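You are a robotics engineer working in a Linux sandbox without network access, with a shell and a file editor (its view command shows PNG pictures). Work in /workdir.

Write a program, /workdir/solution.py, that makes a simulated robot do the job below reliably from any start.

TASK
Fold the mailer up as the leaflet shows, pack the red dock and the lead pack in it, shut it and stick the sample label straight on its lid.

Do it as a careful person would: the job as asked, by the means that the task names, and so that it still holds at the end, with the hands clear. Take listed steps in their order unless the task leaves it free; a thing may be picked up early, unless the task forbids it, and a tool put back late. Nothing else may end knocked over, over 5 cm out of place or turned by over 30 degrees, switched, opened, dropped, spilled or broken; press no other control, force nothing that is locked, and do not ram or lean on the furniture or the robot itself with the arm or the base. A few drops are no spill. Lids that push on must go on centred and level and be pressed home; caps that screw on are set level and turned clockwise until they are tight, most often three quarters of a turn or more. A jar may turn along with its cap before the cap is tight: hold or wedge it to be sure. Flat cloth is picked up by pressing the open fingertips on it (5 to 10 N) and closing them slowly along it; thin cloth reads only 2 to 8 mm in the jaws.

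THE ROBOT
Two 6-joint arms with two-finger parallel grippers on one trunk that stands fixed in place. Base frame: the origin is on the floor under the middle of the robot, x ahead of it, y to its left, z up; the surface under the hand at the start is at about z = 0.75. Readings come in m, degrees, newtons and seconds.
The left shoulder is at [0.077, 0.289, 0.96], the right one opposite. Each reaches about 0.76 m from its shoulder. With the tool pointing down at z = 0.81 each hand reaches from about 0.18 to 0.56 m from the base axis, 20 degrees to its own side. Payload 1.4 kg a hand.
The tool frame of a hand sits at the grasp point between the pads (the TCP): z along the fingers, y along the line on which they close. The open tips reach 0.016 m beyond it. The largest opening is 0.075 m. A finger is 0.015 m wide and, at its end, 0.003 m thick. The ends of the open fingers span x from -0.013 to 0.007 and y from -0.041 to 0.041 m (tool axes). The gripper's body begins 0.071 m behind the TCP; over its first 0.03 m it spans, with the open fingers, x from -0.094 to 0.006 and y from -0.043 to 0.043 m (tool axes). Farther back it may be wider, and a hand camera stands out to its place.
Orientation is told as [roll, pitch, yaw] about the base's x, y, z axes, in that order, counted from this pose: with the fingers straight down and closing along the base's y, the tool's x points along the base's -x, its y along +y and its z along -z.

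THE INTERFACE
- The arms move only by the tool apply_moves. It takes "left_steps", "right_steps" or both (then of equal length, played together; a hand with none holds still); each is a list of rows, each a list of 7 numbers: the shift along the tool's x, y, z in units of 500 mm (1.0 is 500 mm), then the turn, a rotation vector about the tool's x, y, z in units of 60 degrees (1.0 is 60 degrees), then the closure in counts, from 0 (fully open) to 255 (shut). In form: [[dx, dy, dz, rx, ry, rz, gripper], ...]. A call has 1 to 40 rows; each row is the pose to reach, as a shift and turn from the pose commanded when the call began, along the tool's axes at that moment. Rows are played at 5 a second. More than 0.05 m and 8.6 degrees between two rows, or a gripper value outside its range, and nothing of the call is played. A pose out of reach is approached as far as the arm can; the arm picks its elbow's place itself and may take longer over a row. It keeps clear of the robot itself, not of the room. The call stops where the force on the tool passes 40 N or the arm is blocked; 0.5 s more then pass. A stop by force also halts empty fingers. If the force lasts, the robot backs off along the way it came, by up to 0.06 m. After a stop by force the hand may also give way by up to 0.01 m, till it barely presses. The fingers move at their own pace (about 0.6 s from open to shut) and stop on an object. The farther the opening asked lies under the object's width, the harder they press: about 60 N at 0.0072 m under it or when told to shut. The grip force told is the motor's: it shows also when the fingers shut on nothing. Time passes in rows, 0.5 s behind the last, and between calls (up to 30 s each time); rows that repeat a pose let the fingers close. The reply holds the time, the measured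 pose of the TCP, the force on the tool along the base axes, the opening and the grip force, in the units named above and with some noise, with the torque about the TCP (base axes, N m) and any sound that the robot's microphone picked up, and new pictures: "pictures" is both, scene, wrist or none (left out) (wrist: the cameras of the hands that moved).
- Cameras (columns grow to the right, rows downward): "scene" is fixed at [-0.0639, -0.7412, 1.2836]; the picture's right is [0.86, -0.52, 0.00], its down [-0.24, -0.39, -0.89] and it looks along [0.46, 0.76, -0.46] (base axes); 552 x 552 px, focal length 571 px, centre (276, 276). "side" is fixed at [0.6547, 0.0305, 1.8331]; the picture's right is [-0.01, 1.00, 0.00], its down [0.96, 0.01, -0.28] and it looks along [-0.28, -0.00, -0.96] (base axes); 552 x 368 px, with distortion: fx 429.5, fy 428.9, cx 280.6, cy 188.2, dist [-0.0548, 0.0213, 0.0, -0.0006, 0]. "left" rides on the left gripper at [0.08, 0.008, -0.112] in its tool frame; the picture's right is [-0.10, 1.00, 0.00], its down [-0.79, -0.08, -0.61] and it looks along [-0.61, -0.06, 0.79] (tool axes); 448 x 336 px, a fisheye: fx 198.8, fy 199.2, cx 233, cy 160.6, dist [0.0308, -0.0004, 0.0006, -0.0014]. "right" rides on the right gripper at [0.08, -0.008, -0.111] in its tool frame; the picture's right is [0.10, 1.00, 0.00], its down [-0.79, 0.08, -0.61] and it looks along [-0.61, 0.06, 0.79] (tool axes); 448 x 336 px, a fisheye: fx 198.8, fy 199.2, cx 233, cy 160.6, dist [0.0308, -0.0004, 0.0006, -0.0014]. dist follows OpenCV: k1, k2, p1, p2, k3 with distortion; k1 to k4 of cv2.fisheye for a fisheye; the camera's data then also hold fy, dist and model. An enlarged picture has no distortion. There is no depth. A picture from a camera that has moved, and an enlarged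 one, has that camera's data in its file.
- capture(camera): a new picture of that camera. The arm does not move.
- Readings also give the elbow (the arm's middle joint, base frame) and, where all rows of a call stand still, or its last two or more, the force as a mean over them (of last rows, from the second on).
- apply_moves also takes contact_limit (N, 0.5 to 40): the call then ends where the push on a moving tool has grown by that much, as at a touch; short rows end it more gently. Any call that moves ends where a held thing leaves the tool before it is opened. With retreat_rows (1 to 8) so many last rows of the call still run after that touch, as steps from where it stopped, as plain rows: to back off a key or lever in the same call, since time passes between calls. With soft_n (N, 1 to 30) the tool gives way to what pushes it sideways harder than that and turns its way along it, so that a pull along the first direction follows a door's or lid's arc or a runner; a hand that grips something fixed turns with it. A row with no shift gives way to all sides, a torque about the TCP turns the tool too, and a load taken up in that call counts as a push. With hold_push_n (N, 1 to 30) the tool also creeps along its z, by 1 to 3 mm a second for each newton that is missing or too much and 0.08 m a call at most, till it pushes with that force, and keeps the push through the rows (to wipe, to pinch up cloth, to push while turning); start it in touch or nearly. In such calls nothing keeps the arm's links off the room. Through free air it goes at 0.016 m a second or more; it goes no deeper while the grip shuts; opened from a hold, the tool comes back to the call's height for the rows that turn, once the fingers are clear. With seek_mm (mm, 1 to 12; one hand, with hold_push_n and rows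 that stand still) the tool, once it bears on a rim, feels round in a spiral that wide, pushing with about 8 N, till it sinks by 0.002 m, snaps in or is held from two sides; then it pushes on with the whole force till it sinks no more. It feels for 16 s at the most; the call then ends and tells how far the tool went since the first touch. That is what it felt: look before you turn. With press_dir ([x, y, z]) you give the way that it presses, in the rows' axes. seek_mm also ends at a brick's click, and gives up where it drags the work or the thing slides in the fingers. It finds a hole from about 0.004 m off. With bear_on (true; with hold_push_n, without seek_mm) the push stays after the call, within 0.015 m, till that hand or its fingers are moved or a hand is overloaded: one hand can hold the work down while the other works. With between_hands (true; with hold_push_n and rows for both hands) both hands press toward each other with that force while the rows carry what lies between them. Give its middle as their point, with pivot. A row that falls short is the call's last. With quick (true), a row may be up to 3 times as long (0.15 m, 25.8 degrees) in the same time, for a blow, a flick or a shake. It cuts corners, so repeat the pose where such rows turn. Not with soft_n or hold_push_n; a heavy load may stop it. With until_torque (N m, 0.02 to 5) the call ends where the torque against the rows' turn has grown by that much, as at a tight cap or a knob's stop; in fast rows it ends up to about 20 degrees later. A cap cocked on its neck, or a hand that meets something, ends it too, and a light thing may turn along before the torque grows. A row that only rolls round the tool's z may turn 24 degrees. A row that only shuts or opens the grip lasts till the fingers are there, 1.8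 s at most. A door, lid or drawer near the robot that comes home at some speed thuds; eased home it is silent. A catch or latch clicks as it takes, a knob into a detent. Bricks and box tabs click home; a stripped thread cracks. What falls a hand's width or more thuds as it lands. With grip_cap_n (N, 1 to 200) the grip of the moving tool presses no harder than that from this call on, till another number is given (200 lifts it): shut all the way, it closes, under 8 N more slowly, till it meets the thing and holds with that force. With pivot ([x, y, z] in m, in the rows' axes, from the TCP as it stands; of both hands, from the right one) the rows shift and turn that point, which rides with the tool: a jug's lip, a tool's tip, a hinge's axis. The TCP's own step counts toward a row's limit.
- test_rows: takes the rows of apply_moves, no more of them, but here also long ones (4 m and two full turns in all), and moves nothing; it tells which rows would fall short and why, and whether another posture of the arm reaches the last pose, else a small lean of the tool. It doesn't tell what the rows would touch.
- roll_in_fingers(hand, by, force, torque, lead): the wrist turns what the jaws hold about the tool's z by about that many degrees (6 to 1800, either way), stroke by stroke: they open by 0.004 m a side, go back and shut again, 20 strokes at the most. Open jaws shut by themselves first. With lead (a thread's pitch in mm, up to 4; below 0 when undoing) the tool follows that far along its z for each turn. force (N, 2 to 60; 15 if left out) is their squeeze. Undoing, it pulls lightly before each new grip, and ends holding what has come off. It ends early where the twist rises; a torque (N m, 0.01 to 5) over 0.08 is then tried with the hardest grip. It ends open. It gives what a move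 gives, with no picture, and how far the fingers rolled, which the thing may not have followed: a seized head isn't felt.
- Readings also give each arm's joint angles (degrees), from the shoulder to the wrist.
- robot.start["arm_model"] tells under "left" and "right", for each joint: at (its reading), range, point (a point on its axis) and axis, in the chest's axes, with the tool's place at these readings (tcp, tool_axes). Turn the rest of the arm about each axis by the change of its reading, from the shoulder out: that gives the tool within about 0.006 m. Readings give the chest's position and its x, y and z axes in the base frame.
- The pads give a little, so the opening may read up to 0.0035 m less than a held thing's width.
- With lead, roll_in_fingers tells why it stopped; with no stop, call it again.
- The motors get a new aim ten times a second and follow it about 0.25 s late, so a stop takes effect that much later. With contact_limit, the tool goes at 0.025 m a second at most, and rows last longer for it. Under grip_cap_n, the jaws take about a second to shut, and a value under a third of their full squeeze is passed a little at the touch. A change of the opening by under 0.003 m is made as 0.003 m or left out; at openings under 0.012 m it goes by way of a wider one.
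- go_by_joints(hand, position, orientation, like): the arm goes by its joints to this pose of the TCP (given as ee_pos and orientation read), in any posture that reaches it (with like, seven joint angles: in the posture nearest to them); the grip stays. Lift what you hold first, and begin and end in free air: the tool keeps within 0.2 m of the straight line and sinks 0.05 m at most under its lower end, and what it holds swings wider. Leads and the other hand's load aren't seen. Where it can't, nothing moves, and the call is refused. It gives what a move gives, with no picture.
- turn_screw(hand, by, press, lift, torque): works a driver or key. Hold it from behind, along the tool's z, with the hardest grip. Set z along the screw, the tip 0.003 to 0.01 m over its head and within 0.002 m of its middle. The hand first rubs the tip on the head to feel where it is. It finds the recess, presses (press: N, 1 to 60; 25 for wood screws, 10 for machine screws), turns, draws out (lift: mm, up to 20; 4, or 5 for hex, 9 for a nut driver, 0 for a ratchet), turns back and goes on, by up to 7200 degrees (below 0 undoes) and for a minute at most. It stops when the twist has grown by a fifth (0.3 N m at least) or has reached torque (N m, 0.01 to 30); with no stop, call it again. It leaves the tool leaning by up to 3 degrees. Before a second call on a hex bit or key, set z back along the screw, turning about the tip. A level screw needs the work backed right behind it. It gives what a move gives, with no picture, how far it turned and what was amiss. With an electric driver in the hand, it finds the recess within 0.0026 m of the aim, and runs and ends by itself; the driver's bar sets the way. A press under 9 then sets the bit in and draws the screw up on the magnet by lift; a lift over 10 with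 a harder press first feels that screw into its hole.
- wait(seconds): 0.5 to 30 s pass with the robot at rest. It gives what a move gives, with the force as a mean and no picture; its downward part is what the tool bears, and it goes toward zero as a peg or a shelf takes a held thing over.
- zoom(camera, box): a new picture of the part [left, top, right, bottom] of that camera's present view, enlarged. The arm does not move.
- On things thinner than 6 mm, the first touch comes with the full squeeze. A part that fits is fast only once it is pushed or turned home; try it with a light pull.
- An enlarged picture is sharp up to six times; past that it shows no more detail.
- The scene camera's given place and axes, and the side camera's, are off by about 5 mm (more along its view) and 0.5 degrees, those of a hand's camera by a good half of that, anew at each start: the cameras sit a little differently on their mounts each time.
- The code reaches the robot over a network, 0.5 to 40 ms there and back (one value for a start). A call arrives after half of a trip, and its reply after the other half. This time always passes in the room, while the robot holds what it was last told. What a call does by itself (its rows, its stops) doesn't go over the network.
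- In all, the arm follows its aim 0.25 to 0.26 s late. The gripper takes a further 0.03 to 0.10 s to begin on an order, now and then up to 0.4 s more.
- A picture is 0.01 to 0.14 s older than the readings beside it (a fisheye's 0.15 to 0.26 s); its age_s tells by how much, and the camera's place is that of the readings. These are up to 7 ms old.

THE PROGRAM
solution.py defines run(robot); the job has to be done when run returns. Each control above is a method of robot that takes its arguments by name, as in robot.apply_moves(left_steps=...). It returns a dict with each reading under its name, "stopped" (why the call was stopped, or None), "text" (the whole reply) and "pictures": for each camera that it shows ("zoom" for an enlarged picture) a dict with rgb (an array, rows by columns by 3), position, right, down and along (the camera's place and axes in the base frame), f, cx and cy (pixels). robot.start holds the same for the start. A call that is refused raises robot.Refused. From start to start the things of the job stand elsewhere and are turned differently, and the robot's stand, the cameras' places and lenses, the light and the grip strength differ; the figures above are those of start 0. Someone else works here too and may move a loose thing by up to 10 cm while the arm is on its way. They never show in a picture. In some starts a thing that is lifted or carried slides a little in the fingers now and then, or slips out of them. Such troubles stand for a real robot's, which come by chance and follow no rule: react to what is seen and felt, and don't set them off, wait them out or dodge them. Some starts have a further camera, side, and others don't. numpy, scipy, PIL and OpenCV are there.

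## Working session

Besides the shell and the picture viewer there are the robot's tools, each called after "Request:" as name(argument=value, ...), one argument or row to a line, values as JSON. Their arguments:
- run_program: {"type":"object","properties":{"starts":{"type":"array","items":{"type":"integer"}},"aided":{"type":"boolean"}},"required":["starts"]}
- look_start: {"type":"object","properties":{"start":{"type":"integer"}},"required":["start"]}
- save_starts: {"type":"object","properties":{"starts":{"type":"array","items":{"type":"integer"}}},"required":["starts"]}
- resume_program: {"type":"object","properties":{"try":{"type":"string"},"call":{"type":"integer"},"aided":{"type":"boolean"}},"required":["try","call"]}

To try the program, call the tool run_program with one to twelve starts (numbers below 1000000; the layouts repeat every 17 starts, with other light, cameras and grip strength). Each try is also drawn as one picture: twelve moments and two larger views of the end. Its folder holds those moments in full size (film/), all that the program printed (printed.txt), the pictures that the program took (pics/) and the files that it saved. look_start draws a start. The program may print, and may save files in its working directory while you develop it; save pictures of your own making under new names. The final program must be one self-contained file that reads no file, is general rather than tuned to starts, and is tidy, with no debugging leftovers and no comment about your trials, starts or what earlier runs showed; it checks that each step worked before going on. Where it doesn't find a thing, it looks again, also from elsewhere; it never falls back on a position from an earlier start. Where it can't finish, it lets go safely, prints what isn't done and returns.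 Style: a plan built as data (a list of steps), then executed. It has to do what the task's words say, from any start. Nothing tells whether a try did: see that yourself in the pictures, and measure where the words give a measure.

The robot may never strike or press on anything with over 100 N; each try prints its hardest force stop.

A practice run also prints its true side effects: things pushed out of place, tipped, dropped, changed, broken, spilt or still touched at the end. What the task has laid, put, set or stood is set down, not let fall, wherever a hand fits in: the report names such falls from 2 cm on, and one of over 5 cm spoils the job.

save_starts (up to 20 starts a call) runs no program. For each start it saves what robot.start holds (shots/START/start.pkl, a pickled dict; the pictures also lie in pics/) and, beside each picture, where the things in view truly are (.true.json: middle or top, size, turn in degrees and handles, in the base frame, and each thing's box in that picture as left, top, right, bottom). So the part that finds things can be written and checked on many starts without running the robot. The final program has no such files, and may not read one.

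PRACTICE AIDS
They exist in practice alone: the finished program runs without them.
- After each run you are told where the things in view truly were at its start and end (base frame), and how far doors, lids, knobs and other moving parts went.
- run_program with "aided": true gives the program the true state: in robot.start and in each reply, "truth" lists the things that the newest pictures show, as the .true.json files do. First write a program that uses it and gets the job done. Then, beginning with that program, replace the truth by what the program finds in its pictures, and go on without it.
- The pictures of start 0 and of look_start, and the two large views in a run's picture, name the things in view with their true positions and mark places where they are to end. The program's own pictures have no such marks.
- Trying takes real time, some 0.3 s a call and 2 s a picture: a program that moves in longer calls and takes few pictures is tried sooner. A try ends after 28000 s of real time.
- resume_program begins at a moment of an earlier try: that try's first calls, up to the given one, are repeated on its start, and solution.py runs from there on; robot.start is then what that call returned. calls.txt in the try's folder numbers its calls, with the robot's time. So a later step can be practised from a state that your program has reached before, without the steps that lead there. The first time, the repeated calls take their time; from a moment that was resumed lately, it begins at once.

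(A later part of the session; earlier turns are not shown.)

```bash
cd /workdir && cat src/g_zsurvey.py src/e_room.py; cat exp/t_leaf.py
```

```text
# ---------------------------------------------------------------- the other things
# Each has a frame on the bench, with x along its long side.
def tier(length, width, z):
    return np.array([[x * length / 2, y * width / 2, z] for x in (-1, 1) for y in (-1, 1)]) / 1000


def reds(view):
    return [view.smooth[..., 0] > level * view.smooth[..., 1:].max(-1) + 5 for level in (1.25, 1.55, 1.9)]


def whites(view):
    low, high = view.smooth.min(-1), view.smooth.max(-1)
    return [(low > level) & (low > 0.72 * high) for level in (70, 100, 130, 160, 195)]


def sheets(view):
    """What is white, with and without narrow strips, such as the feeder's shiny bar."""
    masks, width = whites(view), 2 * round(0.0045 * view.f[0] / max(view.T[2, 3] - TABLE_Z - 0.06, 0.08)) + 1
    for mask in map(np.uint8, masks[:]):
        cv2.drawContours(mask, cv2.findContours(mask, cv2.RETR_EXTERNAL, cv2.CHAIN_APPROX_NONE)[0], -1, 1, cv2.FILLED)
        disc = cv2.getStructuringElement(cv2.MORPH_ELLIPSE, (width, width))
        masks.append(mask & cv2.dilate(cv2.morphologyEx(mask, cv2.MORPH_OPEN, disc), np.ones((3, 3)), iterations=width // 12) > 0)
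    return masks


def tint(view, T, xs, ys, z):
    return view.colours(view.project(apply(T, [mm(x, y, z) for x in xs for y in ys]))).mean(0) + 1


def too_brown(view, T):
    """Card in warm light comes near the dock's hue, but not near its depth."""
    red, green, _ = tint(view, T, (-15, 0, 15), (-8, 8), 35)
    return 1.0 if red < 1.7 * green else -0.001


def lacks_stripe(view, T):
    """The pack's top is white but for a deep blue end."""
    _, green, blue = tint(view, T, (-32, -18), (-9, 0, 9), 23) / tint(view, T, (-8, 20), (-12, 12), 23)
    return 0.005 * max(1.55 - blue / green, 0)


def off_feeder(view, T):
    """The label lies on a dark feeder, and the end with the bar code stands out, toward the worker."""
    bars, gap_in_text, feeder = (tint(view, T, xs, range(-16, 17, 2), 75).sum() for xs in ((-23, -20, -17), (17, 20, 23), (52, 60, 68)))
    return 0.001 * (bars > gap_in_text) + (feeder > 0.5 * gap_in_text or T[:2, 0] @ T[:2, 3] < 0)


# The corners of each thing, and the looks that it may have: an outline in some colours, and what speaks against it.
SHAPES = {'tray': np.r_[tier(196, 106, 0), tier(196, 106, 12)], 'pack': np.r_[tier(70, 36, 3), tier(70, 36, 23)],
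          'dock': np.r_[tier(60, 40, 9), tier(55, 30, 43)[:2], tier(55, 29, 52)[2:]], 'label': tier(80, 60, 75)}
LOOKS = {'dock': [(SHAPES['dock'], reds, too_brown)], 'label': [(SHAPES['label'], sheets, off_feeder)],
         'pack': [(tier(49, 36, 23) + mm(10.5, 0, 0), whites, lacks_stripe), (tier(70, 36, 22), whites, lambda *_: 0.0018)]}
TRAY_MASK = np.pad(np.ones((39, 21)), ((10, 10), (19, 19)))
IN_REACH = [(x, y) for y in (-0.42, -0.25, -0.08, 0.08, 0.25, 0.42) for x in (0.32, 0.48)]
BESIDE = [(0.16, -0.52), (0.16, 0.52)]


def outlines(clue, masks):
    found = []
    for mask in masks(clue.view):
        mask = cv2.morphologyEx(np.uint8(mask & (clue.maps[..., 2] > 0)), cv2.MORPH_CLOSE, np.ones((3, 3)))
        found += cv2.findContours(cv2.morphologyEx(mask, cv2.MORPH_OPEN, np.ones((3, 3))), cv2.RETR_EXTERNAL, cv2.CHAIN_APPROX_NONE)[0]
    return [outline[:, 0] for outline in found if len(outline) > 40]


def fit_outline(view, outline, corners):
    """The place of a convex thing that would show that outline, and the misfit (m)."""
    eye, rays = view.T[:3, 3], view.rays(outline[::len(outline) // 80 + 1]) @ view.T[:3, :3].T
    middle = view.on_plane(outline.mean(0), TABLE_Z + corners[:, 2].mean())
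    if not (-0.1 < middle[0] < 0.85 and abs(middle[1]) < 0.8) or rays[:, 2].max() > -0.15:
        return None, 1.0
    across, distance = pointing(middle - eye, view.T[:3, 0]), norm(middle - eye)

    def flat(rays):
        rays = rays @ across
        return distance * rays[:, :2] / rays[:, 2:]

    def placed(x):
        return flat_pose(*x) @ shift(-corners.mean(0) * [1, 1, 0])

    def hull(x):
        return ConvexHull(flat(apply(placed(x), corners) - eye))

    def misfit(x):
        sides = hull(x).equations
        return (seen @ sides[:, :2].T + sides[:, 2]).max(1) + 0.5 * distance / view.f[0]
    seen = flat(rays)
    if not 0.6 < cv2.contourArea(np.float32(1000 * seen)) / 1e6 / hull([*middle[:2], 45]).volume < 1.6:
        return None, 1.0
    firsts = sorted(([*middle[:2], yaw] for yaw in range(-180, 180, 24)), key=lambda x: np.minimum(abs(misfit(x)), 0.008).mean())
    fit = min((least_squares(misfit, x, x_scale=[1, 1, 1500], loss='cauchy', f_scale=0.001, max_nfev=12) for x in firsts[:3]), key=lambda fit: fit.cost)
    return placed(fit.x), np.minimum(abs(fit.fun), 0.005).mean()


def find_thing(clues, name):
    """Where the pictures show a thing best, or None."""
    found = [(0.0038, None)]
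    for c in clues:
        for corners, masks, doubt in LOOKS[name]:
            for outline in outlines(c, masks):
                T, misfit = fit_outline(c.view, outline, corners)
                if T is not None:
                    found += [(misfit + norm(T[:3, 3] - c.view.T[:3, 3]) / c.view.f[0] + doubt(c.view, place), place)
                              for place in (T, T @ turn_about(corners.mean(0), EZ, 180))]
    log('   find', name, round(min(f[0] for f in found) * 1e3, 1))  # DEV
    return min(found, key=lambda f: f[0])[1]


def note_thing(room, name, T):
    """The arms keep off the room beside the robot that lies farther out than the feeder: it is not looked at."""
    room.places[name] = T
    length, width, height = SHAPES[name].max(0)
    room.things[name] = block(T, 2 * length + 0.004, 2 * width + 0.004, -0.05, height + 0.003)
    if name == 'label':
        room.places['feeder'], room.things['feeder'] = T, block(T @ shift(mm(43, 0, 0)), 0.118, 0.12, -0.05, 0.075)
        room.unseen = block(shift([T[0, 3] - 0.65, max(T[1, 3] + 0.12, 0.375) + 0.5, 0]), 1, 1, 0, 2)


def depth_within(mask):
    return BENCH_CELL * (cv2.distanceTransform(np.uint8(mask), cv2.DIST_L2, 3) - cv2.distanceTransform(1 - np.uint8(mask), cv2.DIST_L2, 3))


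def map_bench(room, clues):
    """How far each spot of the bench lies from its edge and from all that stands on it, the same with the air before it, and where it is best to work."""
    grid = BENCH_CORNER + BENCH_CELL * np.stack(np.meshgrid(np.arange(120), np.arange(200), [0], indexing='ij'), -1)[:, :, 0]
    _, bench, clear, *_ = np.stack([c.at(c.view.project(grid)) for c in clues], 1)
    under = slab_distances(PANEL_SLABS @ inv(all_poses(room.M, room.folds)), grid).min(0) < 0.012
    free = cv2.morphologyEx(np.uint8((bench * clear).any(0) | under), cv2.MORPH_OPEN, np.ones((3, 3)))
    labels = cv2.connectedComponents(free)[1]
    free, within = labels == np.median(labels[under]), np.zeros_like(free)
    cv2.fillConvexPoly(within, cv2.convexHull(np.argwhere(free.T)), 1)
    room.bench = depth_within(cv2.morphologyEx(within & (free | ~clear.any(0)), cv2.MORPH_CLOSE, np.ones((5, 5))))
    before = np.max([room.free_bench(share * grid) for share in np.linspace(0.3, 1, 15)], 0) < 0.012
    room.open = depth_within((room.bench > 0) | before)
    room.middle = min(grid[depth_within(within) > 0.08, :2], key=lambda spot: norm(spot - [0.375, 0]))


def overview(rig, swing=0):
    """Pictures of the whole bench from both raised hands and from the fixed cameras."""
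    for arm in rig.arms.values():
        with contextlib.suppress(Trouble):
            rig.travel(arm, home_pose(arm) @ pose(rot(EZ, swing * arm.s), np.zeros(3)), None if arm.load else OPEN)
            rig.calm(arm)
    views = [rig.hand_view(arm) for arm in rig.arms.values()]
    for camera, known in rig.fixed.items():
        views.append(View(rig.call('capture', camera=camera)['pictures'][camera]))
        views[-1].T = known.T
    return [clues_of(rig, view) for view in views]


def survey(rig):
    if rig.room.M is None:
        return
    room, clues = rig.room, overview(rig, 25) + overview(rig, -15)
    tray, score = find_flat([c.view for c in clues], TRAY_MASK, 0.008, is_green, lambda rgb: is_card(rgb) | is_bench(rgb))
    if score > 0.35:
        note_thing(room, 'tray', tray)
    for name in LOOKS:
        if name not in room.packed and (T := find_thing(clues, name)) is not None:
            note_thing(room, name, T)
    if room.bench is None:
        map_bench(room, clues)


def close_up(rig, arm, point, radius=0.07):
    """A hand's picture, whole and enlarged round a point."""
    rig.calm(arm)
    whole = rig.hand_view(arm)
    clues = [clues_of(rig, view) for view in (whole, rig.hand_view(arm, box_round(whole, point, radius)))]
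    dump(rig, 'close', clues, truth=rig.reply.get('truth'))  # DEV
    return clues


def look_down(rig, T, height, radius=0.065):
    """Close pictures from above of what stands at T and is so high."""
    arm = nearest_arm(rig, T)
    arm = rig.other(arm) if arm.load else arm
    if not rig.other(arm).load and (above := rig.free_pose(arm, T @ pose(DOWN, mm(20, 0, 190)))) is not None:
        with contextlib.suppress(Trouble):
            rig.clear_way(rig.other(arm), arm.bodies(above, OPEN, NO_PUSH))
            rig.travel(arm, above)
    return close_up(rig, arm, apply(T, height * EZ), radius)


def located(rig, name):
    """Where a thing is. If that is not known, the hands look round anew, then closely at the tray and all over the bench."""
    room = rig.room
    if name not in room.places:
        survey(rig)
    spots = [room.places['tray'][:2, 3]] if name in LOADS and 'tray' in room.places else []
    for spot in (flat_pose(x, y, 0) for x, y in spots + IN_REACH[::1 if name in LOADS else -1] + BESIDE):
        if name not in room.places and room.free_bench(spot[None, :3, 3])[0] > -0.1:
            if (T := find_thing(look_down(rig, spot, 0.02, 0.11), name)) is not None:
                note_thing(room, name, T)
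    if name not in room.places:
        raise Trouble('the %s is not to be seen' % name)
    return room.places[name]


def forget(room, name):
    room.places.pop(name, None)
    room.things.pop(name, None)


def found_again(room, clues, name, expected):
    """A thing's exact place in close pictures, if that is about where it was expected."""
    if (T := find_thing(clues, name)) is None:
        forget(room, name)
        raise Trouble('the %s is gone' % name)
    T = T @ flat_pose(0, 0, 180 * (T[:3, 0] @ expected[:3, 0] < 0), 0)
    log('   close', ((inv(expected) @ T)[:2, 3] * 1e3).round(1), yaw_of(inv(expected) @ T).round(1))  # DEV
    note_thing(room, name, T)
    if max(np.divide(gap(T, expected), (0.02, 20))) > 1:
        raise Trouble('the %s is not where it was' % name)
    return T


def nearest_arm(rig, T):
    return min(rig.arms.values(), key=lambda arm: norm(T[:3, 3] - CHAIN[arm.hand][0][0]))
# ---------------------------------------------------------------- room for the arms
def slab(outline, low, high):
    """The bounding planes of a convex outline that is thick from low to high."""
    corners = cv2.convexHull(np.float32(outline)[:, :2] * 1000)
    corners = cv2.approxPolyDP(corners, 1.5, True)[:, 0] / 1000
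    sides = np.insert(ConvexHull(corners).equations, 2, 0, 1)
    return np.r_[np.resize(sides, (8, 4)), [[0, 0, 1, -high], [0, 0, -1, low]]]


def block(T, length, width, low, high):
    return slab(np.array([[1, 1], [1, -1], [-1, -1], [-1, 1]]) * [length / 2, width / 2], low, high) @ inv(T)


PANEL_SLABS = np.array([slab(outline, 0, CARD) for _, _, _, outline in PANELS.values()])
BODY = {'trunk': block(shift(0.055 * EX), 0.2, 0.81, 0.0, 0.925),
        **{hand + ' shoulder': block(shift([0.06, 0.3 * s, 0]), 0.11, 0.1, 0.9, 1.03) for hand, s in SIDE.items()}}
BENCH_CORNER, BENCH_CELL = np.array([0.0, -0.8, TABLE_Z]), 0.008
WANTED = np.clip(0.15 * FROM_TIP, 0.002, 0.015)


def slab_distances(slabs, points):
    d = np.float32(slabs.swapaxes(0, 1).reshape(-1, 4)) @ np.float32(np.insert(points.reshape(-1, 3), 3, 1, 1).T)
    d = d.reshape(10, len(slabs), *points.shape[:-1])
    side, face = d[:8].max(0), d[8:].max(0)
    return np.hypot(np.maximum(side, 0), np.maximum(face, 0)) + np.minimum(np.maximum(side, face), 0)


class Room:
    """The mailer as it was last seen, and what else stands on the bench."""

    def __init__(self):
        self.M, self.folds, self.worked, self.tried, self.righted = None, {}, {}, Counter(), Counter()
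        self.places, self.things, self.unseen = {}, {}, BODY['trunk']
        self.bench = self.open = self.middle = None
        self.clicked, self.packed, self.carried, self.wing_arm = set(), set(), 0, None
        self.placed, self.label, self.pressed = set(), None, False

    def free_bench(self, points, or_air=False):
        return map_coordinates(self.open if or_air else self.bench, np.moveaxis((points - BENCH_CORNER) / BENCH_CELL, -1, 0)[:2], order=1, mode='nearest')

    def distances(self, points, folds=None, moves=None):
        """The names of all that stands about, and how far each is from the points. moves shifts the mailer, for each row of points anew."""
        names, slabs = ['bench', 'unseen', *BODY, *self.things], []
        d = [points[None, ..., 2] - TABLE_Z - CARD, slab_distances(np.array([self.unseen, *BODY.values(), *self.things.values()]), points)]
        if self.M is not None:
            for k, (name, T) in enumerate(panel_poses(self.M, {**self.folds, **(folds or {})}).items()):
                if T[2, 2] < 0.999 or abs(T[2, 3] - TABLE_Z) > 0.002:
                    names.append(name)
                    slabs.append(PANEL_SLABS[k] @ inv(T))
        if slabs:
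            d.append(slab_distances(np.array(slabs), points if moves is None else apply(inv(moves), points)))
        return names, np.concatenate(d)

    def crowding(self, balls, folds=None, touching=(), reach=0.03, moves=None):
        """For each arm in a batch: 0 with room to spare, 1 where it touches something, more where it cuts into it.

        The last bit of the fingers may touch what is named in touching."""
        names, d = self.distances(balls[:, :-4], folds, moves)
        d = d - RADII[:-4]
        for k, name in enumerate(names):
            if name in touching:
                d[k][:, FROM_TIP[:-4] < (0.015 if name == 'bench' else reach)] = 1
        return np.maximum(1 - d.min(0) / WANTED[:-4], 0).max(1)


class Sweep:
    """The space that an arm takes up, as a grid of distances."""
    CELL, FAR = 0.008, 0.075

    def __init__(self, balls):
        balls = np.c_[balls.reshape(-1, 3), np.resize(RADII, balls.size // 3)]
        balls = balls[np.unique(np.round(balls / [0.004, 0.004, 0.004, 0.001]), axis=0, return_index=True)[1]]
        self.corner = balls[:, :3].min(0) - 0.135
        self.grid = np.full(np.ceil((balls[:, :3].max(0) + 0.135 - self.corner) / self.CELL).astype(int), self.FAR, np.float32)
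        for *centre, radius in balls:
            at, n = (centre - self.corner) / self.CELL, (radius + self.FAR) / self.CELL
            window = tuple(slice(int(c - n) + 1, int(c + n) + 1) for c in at)
            x, y, z = (np.float32((np.arange(w.start, w.stop) - c) * self.CELL) ** 2 for w, c in zip(window, at))
            np.minimum(self.grid[window], np.sqrt(x[:, None, None] + y[:, None] + z) - np.float32(radius), out=self.grid[window])

    def crowding(self, balls):
        d = map_coordinates(self.grid, np.moveaxis((balls - self.corner) / self.CELL, -1, 0), order=1, cval=self.FAR)
        return np.maximum(1 - ((d - RADII).min(-1) - 0.006) / 0.02, 0)


def near_trunk(balls):
    """0 for a hand that is well clear of the trunk, 1 where the robot would refuse the command."""
    hand = slice(len(RADII) - sum(map(len, LINKS.values())))
    return np.maximum(1.6 - (slab_distances(BODY['trunk'][None], balls[:, hand])[0] - RADII[hand]).min(1) / 0.018, 0)


def strain(q):
    """0 for joints well inside their range, 1 at a stop."""
    return np.maximum(1 - joint_margin(q) / 12, 0)


exec(open('/workdir/exp/lib.py').read())
ims=[]
for run in sorted(r for r in os.listdir('/workdir/runs') if r.startswith(tuple(sys.argv[1:]))):
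    rig,clues=survey_clues(run);room=rig.room;clues=[c for c in clues if c.cam!='side']
    grid = BENCH_CORNER + BENCH_CELL * np.stack(np.meshgrid(np.arange(120), np.arange(200), [0], indexing='ij'), -1)[:, :, 0]
    map_bench(room,clues)
    _, bench, clear, *_ = np.stack([c.at(c.view.project(grid)) for c in clues], 1)
    rgb=np.array([c.view.colours(c.view.project(grid)) for c in clues])
    mean=(rgb*clear[...,None]).sum(0)/np.maximum(clear.sum(0),1)[...,None]
    im=np.uint8(mean).copy();im=cv2.resize(im,None,fx=2,fy=2)
    cv2.drawContours(im,[2*c for c in cv2.findContours(np.uint8(room.bench>0),cv2.RETR_LIST,cv2.CHAIN_APPROX_NONE)[0]],-1,(255,255,0),1)
    if 'leaflet' in room.things:
        m=slab_distances(room.things['leaflet'][None],grid+.1*EZ)[0]<0
        cv2.drawContours(im,[2*c for c in cv2.findContours(np.uint8(m),cv2.RETR_LIST,cv2.CHAIN_APPROX_NONE)[0]],-1,(255,0,0),1)
    im=np.ascontiguousarray(im[::-1,::-1]);cv2.putText(im,run[4:],(3,12),0,.4,(0,255,0));ims.append(im)
tile(ims,4)
```

```bash
cd /workdir && cat src/l_label.py src/k_pack.py
```

```text
# ---------------------------------------------------------------- the label
LABEL, LABEL_SEAT, ON_FEEDER = tier(80, 60, 0)[[0, 1, 3, 2]], shift(mm(0, -20, 65.2)), shift(mm(0, 0, 75))
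# A grasp of the label's end tells the camera's side, and how the fingers are turned on the label.
LABEL_GRASPS = [(camera, turn) for camera in (1, -1) for turn in (0, 15, -15, 30, -30)]


def sharpened(view, outline):
    """Points round a light patch, each moved across its outline to where the light falls off most steeply."""
    n, steps = np.linspace(0, len(outline) - 1, 80).astype(int), np.linspace(-4, 4, 17)
    outward = unit((np.roll(outline, -4, 0) - np.roll(outline, 4, 0))[n, ::-1] * [-1, 1] + 1e-6)
    light = view.colours(outline[n, None] + steps[:, None] * outward[:, None]).sum(-1)
    fall = np.maximum(-np.gradient(light, axis=1), 1) ** 2
    return outline[n] + (fall @ steps / fall.sum(1))[:, None] * outward


def fit_label(clues, T, spread):
    """The label's pose near T, from its outline in the pictures, or None. spread tells how far it may be shifted (mm) and turned."""
    def placed(x):
        return T @ pose(rv(np.radians((x * spread)[3:])), (x * spread)[:3] / 1000)

    def misfit(x, view, rays):
        corners = apply(placed(x), LABEL) - view.T[:3, 3]
        sides, middle = unit(np.cross(corners, np.roll(corners, -1, 0))), corners.mean(0)
        return 1000 * norm(T[:3, 3] - view.T[:3, 3]) * (rays @ sides.T * -np.sign(sides @ middle)).max(1)

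    def fit(seen):
        x = np.zeros(6)
        for loss in ('soft_l1', 'cauchy'):
            x = least_squares(lambda x: np.concatenate([0.3 * x] + [misfit(x, *s) for s in seen]), x, loss=loss, f_scale=0.5, max_nfev=15).x
        return x
    seen = []
    for c in clues:
        expected, found = c.view.project(apply(T, LABEL)), [(0.55, None)]
        area = cv2.contourArea(np.float32(expected)) + 1
        for outline in outlines(c, sheets):
            if 0.6 < cv2.contourArea(outline) / area < 1.5 and norm(outline.mean(0) - expected.mean(0)) ** 2 < area:
                sight = c.view, c.view.rays(sharpened(c.view, outline)) @ c.view.T[:3, :3].T
                found.append((np.exp(-misfit(fit([sight]), *sight) ** 2).mean(), sight))
        log('   label fits', np.round(sorted(f[0] for f in found), 2))  # DEV
        seen += filter(None, [max(found, key=lambda f: f[0])[1]])
    if seen: log('   label', (fit(seen) * spread).round(1))  # DEV
    return placed(fit(seen)) if seen else None


def label_key(grasp, slope, x, z, opening=SHUT, **more):
    """The lower fingertip at x and z from the middle of the label's near end."""
    camera, turn = grasp
    axes = rot(EY, slope) @ rot(EZ, turn) @ pointing(EX, camera * EY)
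    return key(mm(x - 40, 0, z), axes, opening, finger=-np.sign(axes[2, 1]), half=NO_PUSH, **more)


def peeling(arm, T, grasp, slope):
    """The lower finger gets under the label's free end and lifts it as the jaws shut; then the hand peels it off."""
    wide, up = max(0.034, 0.019 / np.cos(np.radians(slope)) - 0.004), 1.5 * (slope > 50)

    def at(*place, **more):
        return label_key(grasp, slope, *place, folds=SHUT_LID, **more)
    lifting = [at(0, z, opening, back=-0.012, step=0.003) for z, opening in np.linspace([up, wide - 0.004], [6 + up, 0.02], 2 + (wide > 0.04))]
    parts = ([at(-6, -3, wide, back=0.038)], [at(-6, 2 * up - 3, wide, back=-0.012), lifting[0]],
             lifting[1:] + [at(11, 3, 0.008, step=0.003), at(13, 6, step=0.002), at(13, 6)]
             + [at(13 + 0.3 * h, 6 + h, step=0.004) for h in (12, 25, 40, 55, 85)], [at(38, 98)])
    return Stroke(arm, T, parts, ([2.5 * EY], ()), ('label', 'feeder'), reach=0.05)


def laying(arm, room, grasp):
    """The label's far end meets the lid first, and the hand swings down about it."""
    def at(angle, *opening, **more):
        x, _, z = rot(EY, angle) @ (-66.5 * EX)
        return label_key(grasp, 54, 78 + x, z, *opening, folds=SHUT_LID, **more)
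    parts = ([at(62, moved=shift(0.025 * EZ))], [], [at(angle, step=0.004) for angle in (62, 48, 34, 20, 6)],
             [at(6, 0.012, moved=shift(mm(x, 0, z)), step=0.004) for x, z in ((0, 0), (0, 0), (-18, 1), (-34, 24), (-38, 38))])
    return Stroke(arm, room.M @ LABEL_SEAT, parts, ([8 * EY], ()), ('lid',), sure=0.33)


def label_ways(rig):
    """For each grasp: what it costs to peel the label with it, the way to do so, the way to lay it, and the grasp."""
    room, T = rig.room, located(rig, 'label') @ ON_FEEDER
    arm, ways = nearest_arm(rig, T), []
    for grasp in LABEL_GRASPS:
        peels = {slope: peeling(arm, T, grasp, slope).choose(room) for slope in (42, 58, 70)}
        costs = {slope: peel.cost + max(grasp[1] / 55, -grasp[1] / 90) ** 2 + ((slope - 42) / 70) ** 2 for slope, peel in peels.items()}
        slope = min(costs, key=costs.get)
        peels[slope].slope = slope  # DEV
        ways.append((costs[slope], peels[slope], laying(arm, room, grasp).choose(room), grasp))
    return ways


def peel_label(rig):
    """The hand looks at the label from close by before it takes it."""
    room, (_, stroke, lay, grasp) = rig.room, min(label_ways(rig), key=lambda way: way[0] + way[2].cost)
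    arm = stroke.arm
    if max(stroke.tight, lay.tight) > 0.9:
        forget(room, 'label')
        raise NoRoom('no hand gets the label onto the lid')
    log('   plan', arm.hand, grasp, stroke.slope, round(stroke.tight, 2), stroke.x.round(1))  # DEV
    rig.clear_way(rig.other(arm), stroke.bodies())
    stroke.come(rig)
    clues = close_up(rig, arm, stroke.frame[:3, 3])
    stroke.frame = fit_label(clues, found_again(room, clues, 'label', room.places['label']) @ ON_FEEDER, (6, 6, 5, 1, 1, 5))
    if stroke.frame is None:
        raise Trouble('the label cannot be made out')
    stroke.meet(rig)
    rig.settle(arm, 0.002, 2)
    forget(room, 'label')
    try:
        stroke.work(rig)
    finally:
        arm.load, arm.load_line = ('label', grasp) if arm.width < 0.004 else None, None
    stroke.leave(rig)


def pinning(arm, room):
    """Ways to pin the label on the lid, while the fingers that laid it pull free of its glue."""
    spot, strokes = apply(LABEL_SEAT, mm(16, 0, 0)), []
    for lean, swing in ((0.8, 0), (0.8, 70), (0.8, -70), (0.3, 0)):
        def at(height, **more):
            return key(spot + height * EZ, at_ease(arm, room.M, spot, lean) @ rot(EZ, swing), folds=SHUT_LID, **more)
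        parts = ([at(0.03, back=0.05), at(0.01)], [at(0, push=-1.5 * EZ, step=0.0016), at(0, push=-9 * EZ)], [], [at(0.01, step=0.004), at(0.03, back=0.05)])
        strokes.append(Stroke(arm, room.M, parts, (0.7 * ANY_WAY, ()), NAMES, [mm(7, 0, 0), mm(0, 8, 0)]))
    return strokes


def stick_label(rig):
    room = rig.room
    if not carrier(rig, 'label'):
        peel_label(rig)
    arm = carrier(rig, 'label')
    stroke = laying(arm, room, arm.load[1]).choose(room)
    hold = best_of(pinning(rig.other(arm), room), room, Sweep(stroke.bodies()[:, stroke.leaves:]))
    log('   plan', arm.hand, round(stroke.tight, 2), stroke.x.round(1), round(hold.tight, 2), hold.x.round(1))  # DEV
    rig.clear_way(hold.arm, stroke.bodies())
    stroke.begin(rig)
    stroke.work(rig)
    arm.load = None
    with contextlib.suppress(Trouble):
        hold.begin(rig)
        rig.flush()
    snap(rig)  # DEV
    stroke.leave(rig)
    rig.flush()
    snap(rig)  # DEV
    hold.leave(rig)


def return_label(rig, arm):
    stroke = laying(arm, rig.room, arm.load[1])
    stroke.frame, stroke.touching = rig.room.places['feeder'] @ ON_FEEDER, ('feeder',)
    stroke.choose(rig.room).come(rig)
    stroke.work(rig)
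    arm.load = None
    stroke.leave(rig)


def dabbing(arm, room):
    """The fingertips press the label down spot by spot, from its far end on."""
    axes, spots = at_ease(arm, room.M, np.zeros(3)), [apply(room.label, mm(x, y, 0)) for x in (30, 10, -10, -30) for y in (0, 20, -20)]
    dabs = [key(spot + height * EZ, axes, push=-push * EZ, step=step)
            for spot in spots for height, push, step in ((0.009, 0, 0.01), (0, 1.5, 0.0016), (0, 4, 1), (0, 7, 1), (0, 7, 1), (0.009, 0, 0.004))]
    parts = [key(spots[0] + height * EZ, axes) for height in (0.06, 0.03)], dabs, [], [key(spots[-1] + 0.06 * EZ, axes, step=0.015)]
    return Stroke(arm, room.M, parts, (0.4 * ANY_WAY, ()), ('lid', 'tuck', 'front', 'back', 'wing left', 'wing right'), sure=0.33)


def press_label(rig):
    perform_alone(rig, [dabbing(arm, rig.room) for arm in rig.arms.values()])
    rig.flush()
    rig.room.pressed = True


def look_at_label(rig):
    room = rig.room
    look(rig)
    T = fit_label(look_down(rig, room.M, 0.065), room.M @ LABEL_SEAT, (15, 15, 2, 1, 3, 15))
    room.label = None if T is None else flat_pose(*(inv(room.M) @ T)[:2, 3], yaw_of(inv(room.M) @ T), LABEL_SEAT[2, 3])


def to_pack(rig):
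    first, second = (packing(nearest_arm(rig, located(rig, name)), rig.room, name).choose(rig.room) for name in LOADS)
    return [first], [[second]]


def to_finish(rig):
    ways, later = label_ways(rig), copy.copy(rig.room)
    later.folds = {**later.folds, 'lid': 7}
    lays = [lay for cost, _, lay, _ in ways if cost < min(way[0] for way in ways) + 0.25]
    return lays, [[shutting(arm, later, arm.s * EY) for arm in rig.arms.values()], pinning(rig.other(lays[0].arm), later)[::3]]


def place_mailer(rig, purpose):
    """While its front wall is still a handle, the mailer goes where it leaves room round the things and for the strokes of that purpose."""
    (strokes, also), room = purpose(rig), copy.copy(rig.room)
    room.things = {**room.things, **{name: block(T, 0.15, 0.11, -0.05, 0.15) for name, T in room.places.items() if name != 'tray'}}
    M, lowest, staying = best_place(room, strokes, min(stroke.tight for stroke in strokes), also, 2.2)
    if lowest < staying - 2.5:
        carry(rig, M)
    else:
        room.placed.add(purpose.__name__)


# ---------------------------------------------------------------- packing
# Where the fingertips take a thing, its width there, the force of the grip, and its seat in the mailer.
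Load = namedtuple('Load', 'spot width force seat')
LOADS = {'pack': Load(mm(-10, 0, 10), 0.036, 14, mm(5, -24, 0)), 'dock': Load(mm(-11, 0, 25), 0.04, 25, mm(5, 26, 0))}
PACKING_LEAN = 26


def taking(arm, T, name, lean):
    load = LOADS[name]

    def at(height, slack, **more):
        return key(load.spot + height * EZ, rot(-EY, lean) @ DOWN, load.width + slack, half=NO_PUSH, **more)
    parts = ([at(0.075, 0.024)], [at(0.04, 0.024, step=0.012), at(0, 0.024)], [], [at(0.02, -0.01), at(0.085, -0.01, step=0.014)])
    return Stroke(arm, T, parts, ([6 * EX], ()), (name, 'tray', 'bench'), reach=0.045)


def take(rig, name):
    """The hand looks at the thing from right above it, and takes it across its short side, leaning as it must in the mailer if it can."""
    room, load, T = rig.room, LOADS[name], located(rig, name)
    room.things.pop(name, None)
    for lean in (PACKING_LEAN, 12, -2, -16):
        if (stroke := best_of([taking(arm, T @ flat_pose(0, 0, turn, 0), name, lean) for arm in rig.arms.values() for turn in (0, 180)], room)).tight < 0.8:
            break
    else:
        forget(room, name)
        raise NoRoom('no hand gets at the ' + name)
    arm = stroke.arm
    log('   plan', arm.hand, lean, round(stroke.tight, 2), stroke.x.round(1))  # DEV
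    rig.clear_way(rig.other(arm), stroke.bodies())
    stroke.come(rig)
    stroke.frame = found_again(room, close_up(rig, arm, apply(T, load.spot * EZ)), name, stroke.frame)
    stroke.meet(rig)
    rig.settle(arm, 0.0025, 1)
    rig.grip(arm, load.width - 0.01, load.force)
    arm.load, arm.load_line = (name, lean), apply(inv(arm.goal) @ stroke.frame, [mm(x, 0, 0) + load.spot * EZ for x in (-20, 0, 20)])
    forget(room, name)
    stroke.leave(rig)
    check_load(rig, arm)


def check_load(rig, arm):
    rig.flush()
    name = arm.load[0]
    log('   load', round(arm.width * 1e3, 1), rig.reply[arm.hand + '_gripper_force'])  # DEV
    if arm.width < arm.opening + 0.002:
        arm.load = None
        rig.grip(arm, OPEN)
        raise Trouble('the %s is not in the hand' % name)


def carrier(rig, name):
    return next((arm for arm in rig.arms.values() if arm.load and arm.load[0] == name), None)


def putting(arm, T, name, lean):
    """The thing comes in from the side, is set down and let go."""
    load = LOADS[name]

    def at(height, slack=-0.01, aside=0, **more):
        return key(load.spot + [0, aside, height], rot(-EY, lean) @ DOWN, load.width + slack, half=NO_PUSH, **more)
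    parts = ([at(0.088, aside=0.12 * arm.s * (lean == PACKING_LEAN)), at(0.085, step=0.02)], [at(0.012, step=0.012)], [at(-0.004, step=0.004)],
             [at(-0.002, 0.009), at(-0.002, 0.009), at(0.085, 0.009, step=0.014)])
    return Stroke(arm, T, parts, ([1 * EX], ()), ('bench',), sure=0.5)


def packing(arm, room, name):
    return putting(arm, room.M @ shift(LOADS[name].seat), name, PACKING_LEAN)


def putting_aside(arm, room):
    """Puts the load on a free place of the bench that the hand reaches at ease, turned away from its shoulder."""
    yaw, reach = (v.ravel() for v in np.meshgrid(np.arange(-60, 61, 5), np.arange(0.3, 0.46, 0.03)))
    T = flat_pose(*CHAIN[arm.hand][0][0, :2], yaw) @ shift(reach[:, None] * EX)
    slabs = np.array([BODY['trunk'], *room.things.values(), block(room.M @ shift(0.05 * EX), 0.24, 0.2, 0, 0.1)])
    free = np.minimum(room.free_bench(T[:, :3, 3]), slab_distances(slabs, T[:, :3, 3]).min(0))
    bare = copy.copy(room)
    bare.M = None
    tight = np.max([stroke.tightness(np.zeros((len(T), 1)), bare, moves=T).max(0)
                    for stroke in (putting(arm, np.eye(4), *arm.load), taking(arm, np.eye(4), arm.load[0], PACKING_LEAN))], 0)
    return putting(arm, T[(np.minimum(free, 0.075) - abs(yaw) / 6000 - 0.03 * tight ** 4).argmax()], *arm.load)


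def set_down(rig, stroke, into_mailer=False):
    arm, name = stroke.arm, stroke.arm.load[0]
    log('   plan', arm.hand, round(stroke.tight, 2), stroke.x.round(1))  # DEV
    rig.clear_way(rig.other(arm), stroke.bodies())
    stroke.come(rig)
    check_load(rig, arm)
    if into_mailer:
        stroke.sight(rig)
    stroke.meet(rig)
    if not stroke.work(rig):
        raise Trouble('the %s does not go down' % name)
    arm.load = None
    stroke.leave(rig)
    note_thing(rig.room, name, stroke.frame)
    rig.grip(arm, OPEN)


def pack(rig, name):
    """A thing that had to be taken with another lean is first set down where it can be taken anew."""
    if not carrier(rig, name):
        take(rig, name)
    room, arm = rig.room, carrier(rig, name)
    if arm.load[1] != PACKING_LEAN:
        return set_down(rig, putting_aside(arm, room).choose(room))
    stroke = packing(arm, room, name).choose(room)
    if stroke.tight < 0.9 or not make_room(rig, [stroke], stroke.tight):
        set_down(rig, stroke, True)


def look_inside(rig):
    """Notes what lies in its place in the mailer, clear of the wings and the tuck."""
    look(rig)
    room, clues = rig.room, look_down(rig, rig.room.M, 0.02)
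    for name in LOADS:
        if not carrier(rig, name) and (T := find_thing(clues, name)) is not None and gap(T, room.M)[0] < 0.15:
            log('   inside', name, ((inv(room.M) @ T)[:2, 3] * 1e3).round(1), yaw_of(inv(room.M) @ T).round(1))  # DEV
            note_thing(room, name, T)
            room.packed.discard(name)
            if (abs(apply(inv(room.M) @ T, SHAPES[name]) - mm(7, 0, 0))[:, :2] < mm(46, 63)).all():
                room.packed.add(name)
                forget(room, name)


def look_at_lid(rig):
    """The open box's rim can pass for a shut lid, but not while the dock is to be seen."""
    room = rig.room
    look(rig)
    if room.folds['lid'] > 80 and find_thing(look_down(rig, room.M, 0.02), 'dock') is not None:
        room.folds['lid'], room.worked = 0.0, dict(SHUT_LID)
        look(rig)
```

```bash
cd /workdir && cat src/h_stroke.py src/p_plan.py
```

```text
# ---------------------------------------------------------------- strokes
PAD, TIPS = mm(5.5, 0, 0), mm(5.5, 2.5, 0)       # half the size of a pad's end and of the shut fingertips


def key(point, axes, opening=SHUT, push=NO_PUSH, folds=None, finger=0, half=TIPS, toward=-EZ, against=None, share=0.0,
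        back=0.0, moved=np.eye(4), step=0.008, ways=(), feel=(), squeeze=None):
    """One moment of a stroke: the hand, turned like axes, has its fingertips at point.

    finger (1 or -1) means the inner end of one finger instead. Of a patch of that half size, the corner is meant that
    leads toward; against is a panel's slab that the fingers must stay behind. share blends the stroke's first and
    last free turn, back draws the hand back along its fingers, and moved then carries the whole pose along.
    step is how far a row goes on the way there; ways are the directions in which the work holds the hand back,
    and feel those in which a touch tells where the work truly is."""
    return dict(point=np.array(point, float), axes=axes, opening=opening, push=wrench(push), folds=folds or {},
                finger=finger, half=half, toward=toward, against=against, share=share, back=back, moved=moved, step=step, squeeze=squeeze,
                ways=np.reshape(ways, (-1, 3)), feel=np.reshape(feel, (-1, 3)))


def overlap(k, R, p):
    """How far the fingers reach through the panel that they push."""
    balls = np.concatenate([(FINGER + [0, k['opening'] / 2, 0, 0]) * [1, s, 1, 1] for s in (1, -1) if s * k['finger'] >= 0])
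    centres = apply(pose(R, p), balls[:, :3])
    beside = np.maximum((centres @ k['against'][:8, :3].T + k['against'][:8, 3]).max(-1) - 0.003, 0)
    return np.maximum(((centres - k['point']) @ k['toward'] + balls[:, 3] - 0.001 - 3 * beside).max(-1), 0)


class Stroke:
    """A hand's way, told in the frame of the work, with some freedom in how the hand is turned.

    It comes through free air, meets the work, works and leaves: four lists of keys.
    freedom holds rotation vectors (degrees) for its beginning and its end; slide holds shifts of the whole way.
    sure is how well the hand's own picture must show the mailer where it is expected.
    A kind of stroke that has been tried again and again gives way to other kinds."""

    def __init__(self, arm, frame, parts, freedom, touching, slide=(), reach=0.03, sure=0.12):
        self.arm, self.frame, self.keys, self.touching, self.reach = arm, frame, sum(parts, []), touching, reach
        self.meets, self.works, self.leaves, _ = np.cumsum([len(part) for part in parts])
        self.freedom = [np.radians(np.reshape(f, (-1, 3))) for f in freedom]
        self.slide = np.reshape(slide, (-1, 3))
        self.size = sum(map(len, self.freedom)) + len(self.slide)
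        self.x, self.price, self.kind, self.sure = np.zeros(self.size), np.full(self.size, 0.03), None, sure
        self.openings = np.array([k['opening'] for k in self.keys])

    @property
    def pushes(self):
        return np.array([k['push'] for k in self.keys]) @ np.kron(np.eye(2), self.frame[:3, :3].T)

    def poses(self, X=None):
        if X is None:
            return self.poses(self.x[None])[:, 0]
        first, change, slide = np.split(2 * np.tanh(X / 2), np.cumsum([len(f) for f in self.freedom]), 1)
        first, poses = rv(first @ self.freedom[0]), []
        for k in self.keys:
            R = (rv(k['share'] * change @ self.freedom[1]) @ first if k['share'] else first) @ k['axes']
            corner = k['finger'] * k['opening'] / 2 * EY + k['half'] * np.tanh(8 * k['toward'] @ R)
            p = k['point'] + slide @ self.slide - turned(R, corner)
            if k['against'] is not None:
                p = p - overlap(k, R, p)[:, None] * k['toward']
            poses.append(self.frame @ k['moved'] @ pose(R, p - k['back'] * R[..., 2]))
        return np.array(poses)

    def play(self, rig, first, last=None):
        part = slice(first, last)
        if self.keys[part]:
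            steps = np.array([k['step'] for k in self.keys[part]])
            rig.move(self.arm, self.poses()[part], self.openings[part], self.pushes[part], steps, 5.0)

    def come(self, rig):
        rig.travel(self.arm, self.poses()[0], self.openings[0])
        self.arm.at_work = True
        self.play(rig, 1, self.meets)

    def sight(self, rig):
        """Corrects the way by what the hand's own camera sees of the mailer."""
        rig.calm(self.arm)
        self.frame = inv(hand_error(rig, self.arm, self.sure)) @ self.frame
        self.play(rig, self.meets - 1, self.meets)
        rig.settle(self.arm, 0.0025, 2)

    def meet(self, rig):
        arm = self.arm
        for n in range(self.meets, self.works):
            self.play(rig, n, n + 1)
            feel = self.keys[n]['feel'] @ self.frame[:3, :3].T
            for _ in range(3 * len(feel)):
                rig.flush()
                short = np.clip(feel @ (arm.pose - arm.goal)[:3, 3], -0.005, 0.005)
                self.frame = shift(short @ feel) @ self.frame
                log('    feel', (short * 1e3).round(1))  # DEV
                if short.min() > -0.001 or len(feel) > 1:
                    break
                self.play(rig, n, n + 1)

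    def begin(self, rig):
        if self.tight > 0.9:
            why(self, rig.room)  # DEV
            raise NoRoom('there is no room for the %s hand' % self.arm.hand)
        self.come(rig)
        self.sight(rig)
        self.meet(rig)

    def work(self, rig):
        """Plays key by key, pushing on harder where the hand is held back. False if the hand lost its way."""
        arm, poses, extra = self.arm, self.poses(), np.zeros(3)
        for n in range(self.works, self.leaves):
            k = self.keys[n]
            ways = k['ways'] @ self.frame[:3, :3].T
            extra, rig.squeeze = ways @ extra @ ways, k['squeeze'] or rig.squeeze
            for _ in range(3 if n == self.leaves - 1 else 1):
                rig.move(arm, poses[n], k['opening'], self.pushes[n] + wrench(extra), k['step'], 5.0)
                rig.flush()
                miss = (arm.goal - arm.pose)[:3, 3]
                log('    ', n, '@%d' % rig.robot.n, (miss @ self.frame[:3, :3] * 1e3).round(), (ways @ extra).round(1), ang(rig, *k['folds']), [round(a) for a in k['folds'].values() if np.ndim(a) == 0], ang(rig, *WATCH), 'w', round(arm.width * 1e3), round(k['opening'] * 1e3))  # DEV
                snap(rig)  # DEV
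                if norm(miss) > 0.025:
                    return False
                leads = give(arm.hand, arm.aim, ways)
                extra = np.clip(ways @ extra + 0.8 * np.linalg.solve(leads * STIFFNESS @ leads.T, ways @ miss), -5, 5) @ ways
                if norm(ways @ miss) < 0.003:
                    break
        return True

    def leave(self, rig):
        if self.arm.at_work:
            self.play(rig, self.leaves)
        self.arm.at_work = False

    def bodies(self):
        return self.arm.bodies(self.poses(), self.openings, self.pushes)

    def tightness(self, X, room, others=None, weight=1.0, moves=None):
        """How tight the way is at each key: 0 with room to spare, 1 at a touch or a joint's stop."""
        arm, tight = self.arm, []
        for n, (k, T, push) in enumerate(zip(self.keys, self.poses(X), self.pushes)):
            q = ik(arm.hand, T if moves is None else moves @ T)
            balls, led = arm_balls(arm.hand, q, k['opening']), q - arm.offset + give(arm.hand, q, push)
            touching = self.touching if self.meets <= n < len(self.keys) - 1 else ()
            leading = arm_balls(arm.hand, led, k['opening'])
            parts = [room.crowding(balls, k['folds'], touching, self.reach, moves), strain(q - arm.offset), strain(led), near_trunk(leading)]
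            if k['against'] is None:
                parts.append(1 - T[:, :3, 2] @ (self.frame @ k['moved'])[:3, :3] @ k['toward'] / 0.15)
            if others is not None:
                parts += [weight * others.crowding(balls), weight * others.crowding(leading)]
            tight.append(np.max(parts, 0))
        return np.array(tight)

    def choose(self, room, others=None, weight=1.0, spread=1.0):
        """Picks the free turns that leave the most room; others is the other arm's sweep."""
        def cost(X):
            tight = self.tightness(X, room, others, weight) ** 2
            return tight.max(0) + 0.3 * tight.mean(0) + X ** 2 @ self.price
        self.cost, self.x = search(cost, self.size, self.x, count=40, rounds=5, spread=spread)
        self.cost += np.clip(0.25 * (room.tried[self.kind] - 1), 0, 0.5) + 0.01 * room.tried[self.kind]
        self.tight = self.tightness(self.x[None], room, others).max()
        return self


def best_of(strokes, room, others=None):
    return min((s.choose(room, others) for s in strokes), key=lambda s: s.cost)


def plan_pair(room, strokes, holds):
    """The best stroke of one hand together with a hold of the other."""
    pairs, strokes = [], sorted((s.choose(room) for s in strokes), key=lambda s: s.cost)
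    for attempt in range(4):
        for stroke in map(copy.copy, strokes):
            if pairs and stroke.cost > pairs[0][0] - 0.05:
                break
            hold = holds(stroke)
            if attempt % 2:
                stroke.choose(room, Sweep(hold.choose(room).bodies()), 0.2)
            for weight in (0.3, 1.0):
                hold.choose(room, Sweep(stroke.bodies()), weight, 0.8)
                stroke.choose(room, Sweep(hold.bodies()), weight, 0.7)
                if hold.tight < 0.3:
                    break
            hold.tight = hold.tightness(hold.x[None], room, Sweep(stroke.bodies())).max()
            pairs = sorted(pairs + [(stroke.cost + hold.cost, stroke, hold)], key=lambda pair: pair[0])
        _, stroke, hold = pairs[0]
        if not 0.5 + 0.1 * attempt < max(stroke.tight, hold.tight) < 2.5 - 0.5 * attempt:
            break
    log('   plan', stroke.arm.hand, attempt, round(stroke.tight, 2), stroke.x.round(1), round(hold.tight, 2), hold.x.round(1))  # DEV
    return stroke, hold




# ---------------------------------------------------------------- the plan
# A step is tried till what its check has seen shows it done. Within a stage, a step that has come undone is done again.
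Step = namedtuple('Step', 'stage name act arguments done tries check', defaults=[look])


def within_reach(room):
    return from_shoulders(room.M) < 0.65 + 0.015 * room.tried['push the blank within reach']


def bent(*names, by):
    return lambda room: max(room.folds[name] for name in names) > by


def ears_begun(room, end):
    return max(room.folds[end + ' ear ' + side] for side in SIDE) > 25


def front_stands(room):
    return room.folds['front'] > (68 if room.folds['back'] > 20 else 78) or ears_begun(room, 'front')


def back_stands(room):
    return room.folds['back'] > 66 or ears_begun(room, 'back')


def folded_in(end, side):
    """An ear that stands out over its flap holds it down, unless the walls can still give way."""
    def done(room):
        least = 83 if room.clicked and room.tried['fold in the %s %s ear' % (side, end)] < 5 else 76
        return room.folds['%s ear %s' % (end, side)] > (least if room.folds['outer ' + side] < 20 else 60)
    return done


def kinked(side):
    return lambda room: room.folds['top ' + side] + room.folds['inner ' + side] > 14


def upright(end):
    """Less is asked of a wall after each time that it was straightened."""
    return lambda room: room.folds[end] > 85 - 8 * room.righted[end] ** 2 or room.clicked


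def locked(side):
    return lambda room: side in room.clicked


def placed(purpose):
    return lambda room: purpose.__name__ in room.placed or room.carried >= 3


def packed(name):
    return lambda room: name in room.packed


PLAN = [
    Step('setup', 'find the blank', calibrate, (), lambda room: room.M is not None, 5, survey),
    Step('setup', 'push the blank within reach', shove_blank, (), within_reach, 2, survey),
    Step('walls', 'raise the front wall', raise_front, (), bent('front', by=35), 14),
    Step('walls', 'set the front wall upright', overfold_front, (), front_stands, 6),
    Step('walls', 'lift a wing', lift_wing, (), bent('wing left', 'wing right', 'back', by=31), 14),
    Step('walls', 'raise the back wall', raise_back, (), back_stands, 7),
    *[Step('walls', 'fold in the %s %s ear' % (side, end), fold_ear, (end, side), folded_in(end, side), 9) for end in ('back', 'front') for side in SIDE],
    *[step for side in ('right', 'left') for step in (
        Step('walls', 'kink the %s flap' % side, kink_side, (side,), kinked(side), 10),
        *[Step('walls', 'straighten the %s wall' % end, right_wall, (end,), upright(end), 20) for end in ('front', 'back')],
        Step('walls', 'roll in the %s wall' % side, roll_side, (side,), locked(side), 7))],
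    Step('flaps', 'bend the tuck', bend_tuck, (), bent('tuck', by=50), 4),
    *[step for side in SIDE for step in (
        Step('flaps', 'bend the %s wing' % side, bend_wing, (side,), bent('wing ' + side, by=30), 4),
        Step('flaps', 'crease the %s wing' % side, crease_wing, (side,), bent('wing ' + side, by=84), 4))],
    Step('placing', 'place the mailer for packing', place_mailer, (to_pack,), placed(to_pack), 3),
    *[Step('packing', 'pack the ' + name, pack, (name,), packed(name), 6, look_inside) for name in LOADS],
    *[Step('packing', 'crease the %s wing anew' % side, crease_wing, (side,), bent('wing ' + side, by=84), 3) for side in SIDE],
    Step('placing anew', 'place the mailer for the label', place_mailer, (to_finish,), placed(to_finish), 3),
    Step('lid', 'stand the lid up', stand_lid, (), bent('lid', by=-8), 3),
    Step('lid', 'shut the lid', shut_lid, (), bent('lid', by=84), 3, look_at_lid),
    Step('label', 'stick the label on', stick_label, (), lambda room: room.label is not None, 4, look_at_label),
    Step('label', 'press the label down', press_label, (), lambda room: room.pressed and room.folds['lid'] > 86, 3, look_at_label),
]


def let_go(rig):
    """Draws both hands back from whatever they work on."""
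    for arm in rig.arms.values():
        if arm.at_work:
            with contextlib.suppress(Trouble):
                draw_back(rig, arm)


def attempt(rig, step):
    """One try at a step, and its check. Moving the mailer to make room for it does not count as a try."""
    room, carried = rig.room, rig.room.carried
    if room.tried[step.name] >= step.tries:
        raise Trouble('no try to %s worked' % step.name)
    STEP[0] = step.name; log('##', step.name)  # DEV
    try:
        step.act(rig, *step.arguments)
    except Trouble as trouble:
        print('While trying to %s: %s.' % (step.name, trouble))
        log('TROUBLE', trouble)  # DEV
        let_go(rig)
    room.tried[step.name] += room.carried <= carried
    step.check(rig)
    if room.carried > carried and len(room.clicked) < 2:
        survey(rig)


def execute(rig, plan):
    """Works through the plan stage by stage, and tells what is left undone."""
    for stage in dict.fromkeys(step.stage for step in plan):
        rig.room.carried = 0
        while step := next((step for step in plan if step.stage == stage and not step.done(rig.room)), None):
            try:
                attempt(rig, step)
            except Trouble as trouble:
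                log('GIVEN UP', trouble)  # DEV
                return print('Stopped: %s. Not done: %s.' % (trouble, ', '.join(later.name for later in plan[plan.index(step):])))


def clear_hands(rig):
    """Puts down what a hand still holds, and takes both hands away."""
    let_go(rig)
    for arm in rig.arms.values():
        with contextlib.suppress(Trouble):
            if carrier(rig, 'label') is arm:
                return_label(rig, arm)
            elif arm.load:
                set_down(rig, putting_aside(arm, rig.room).choose(rig.room))
    for arm in rig.arms.values():
        with contextlib.suppress(Trouble):
            rig.travel(arm, home_pose(arm))
            rig.flush()


def run(robot):
    rig = Rig(robot)
    try:
        execute(rig, PLAN)
    finally:
        clear_hands(rig)
```

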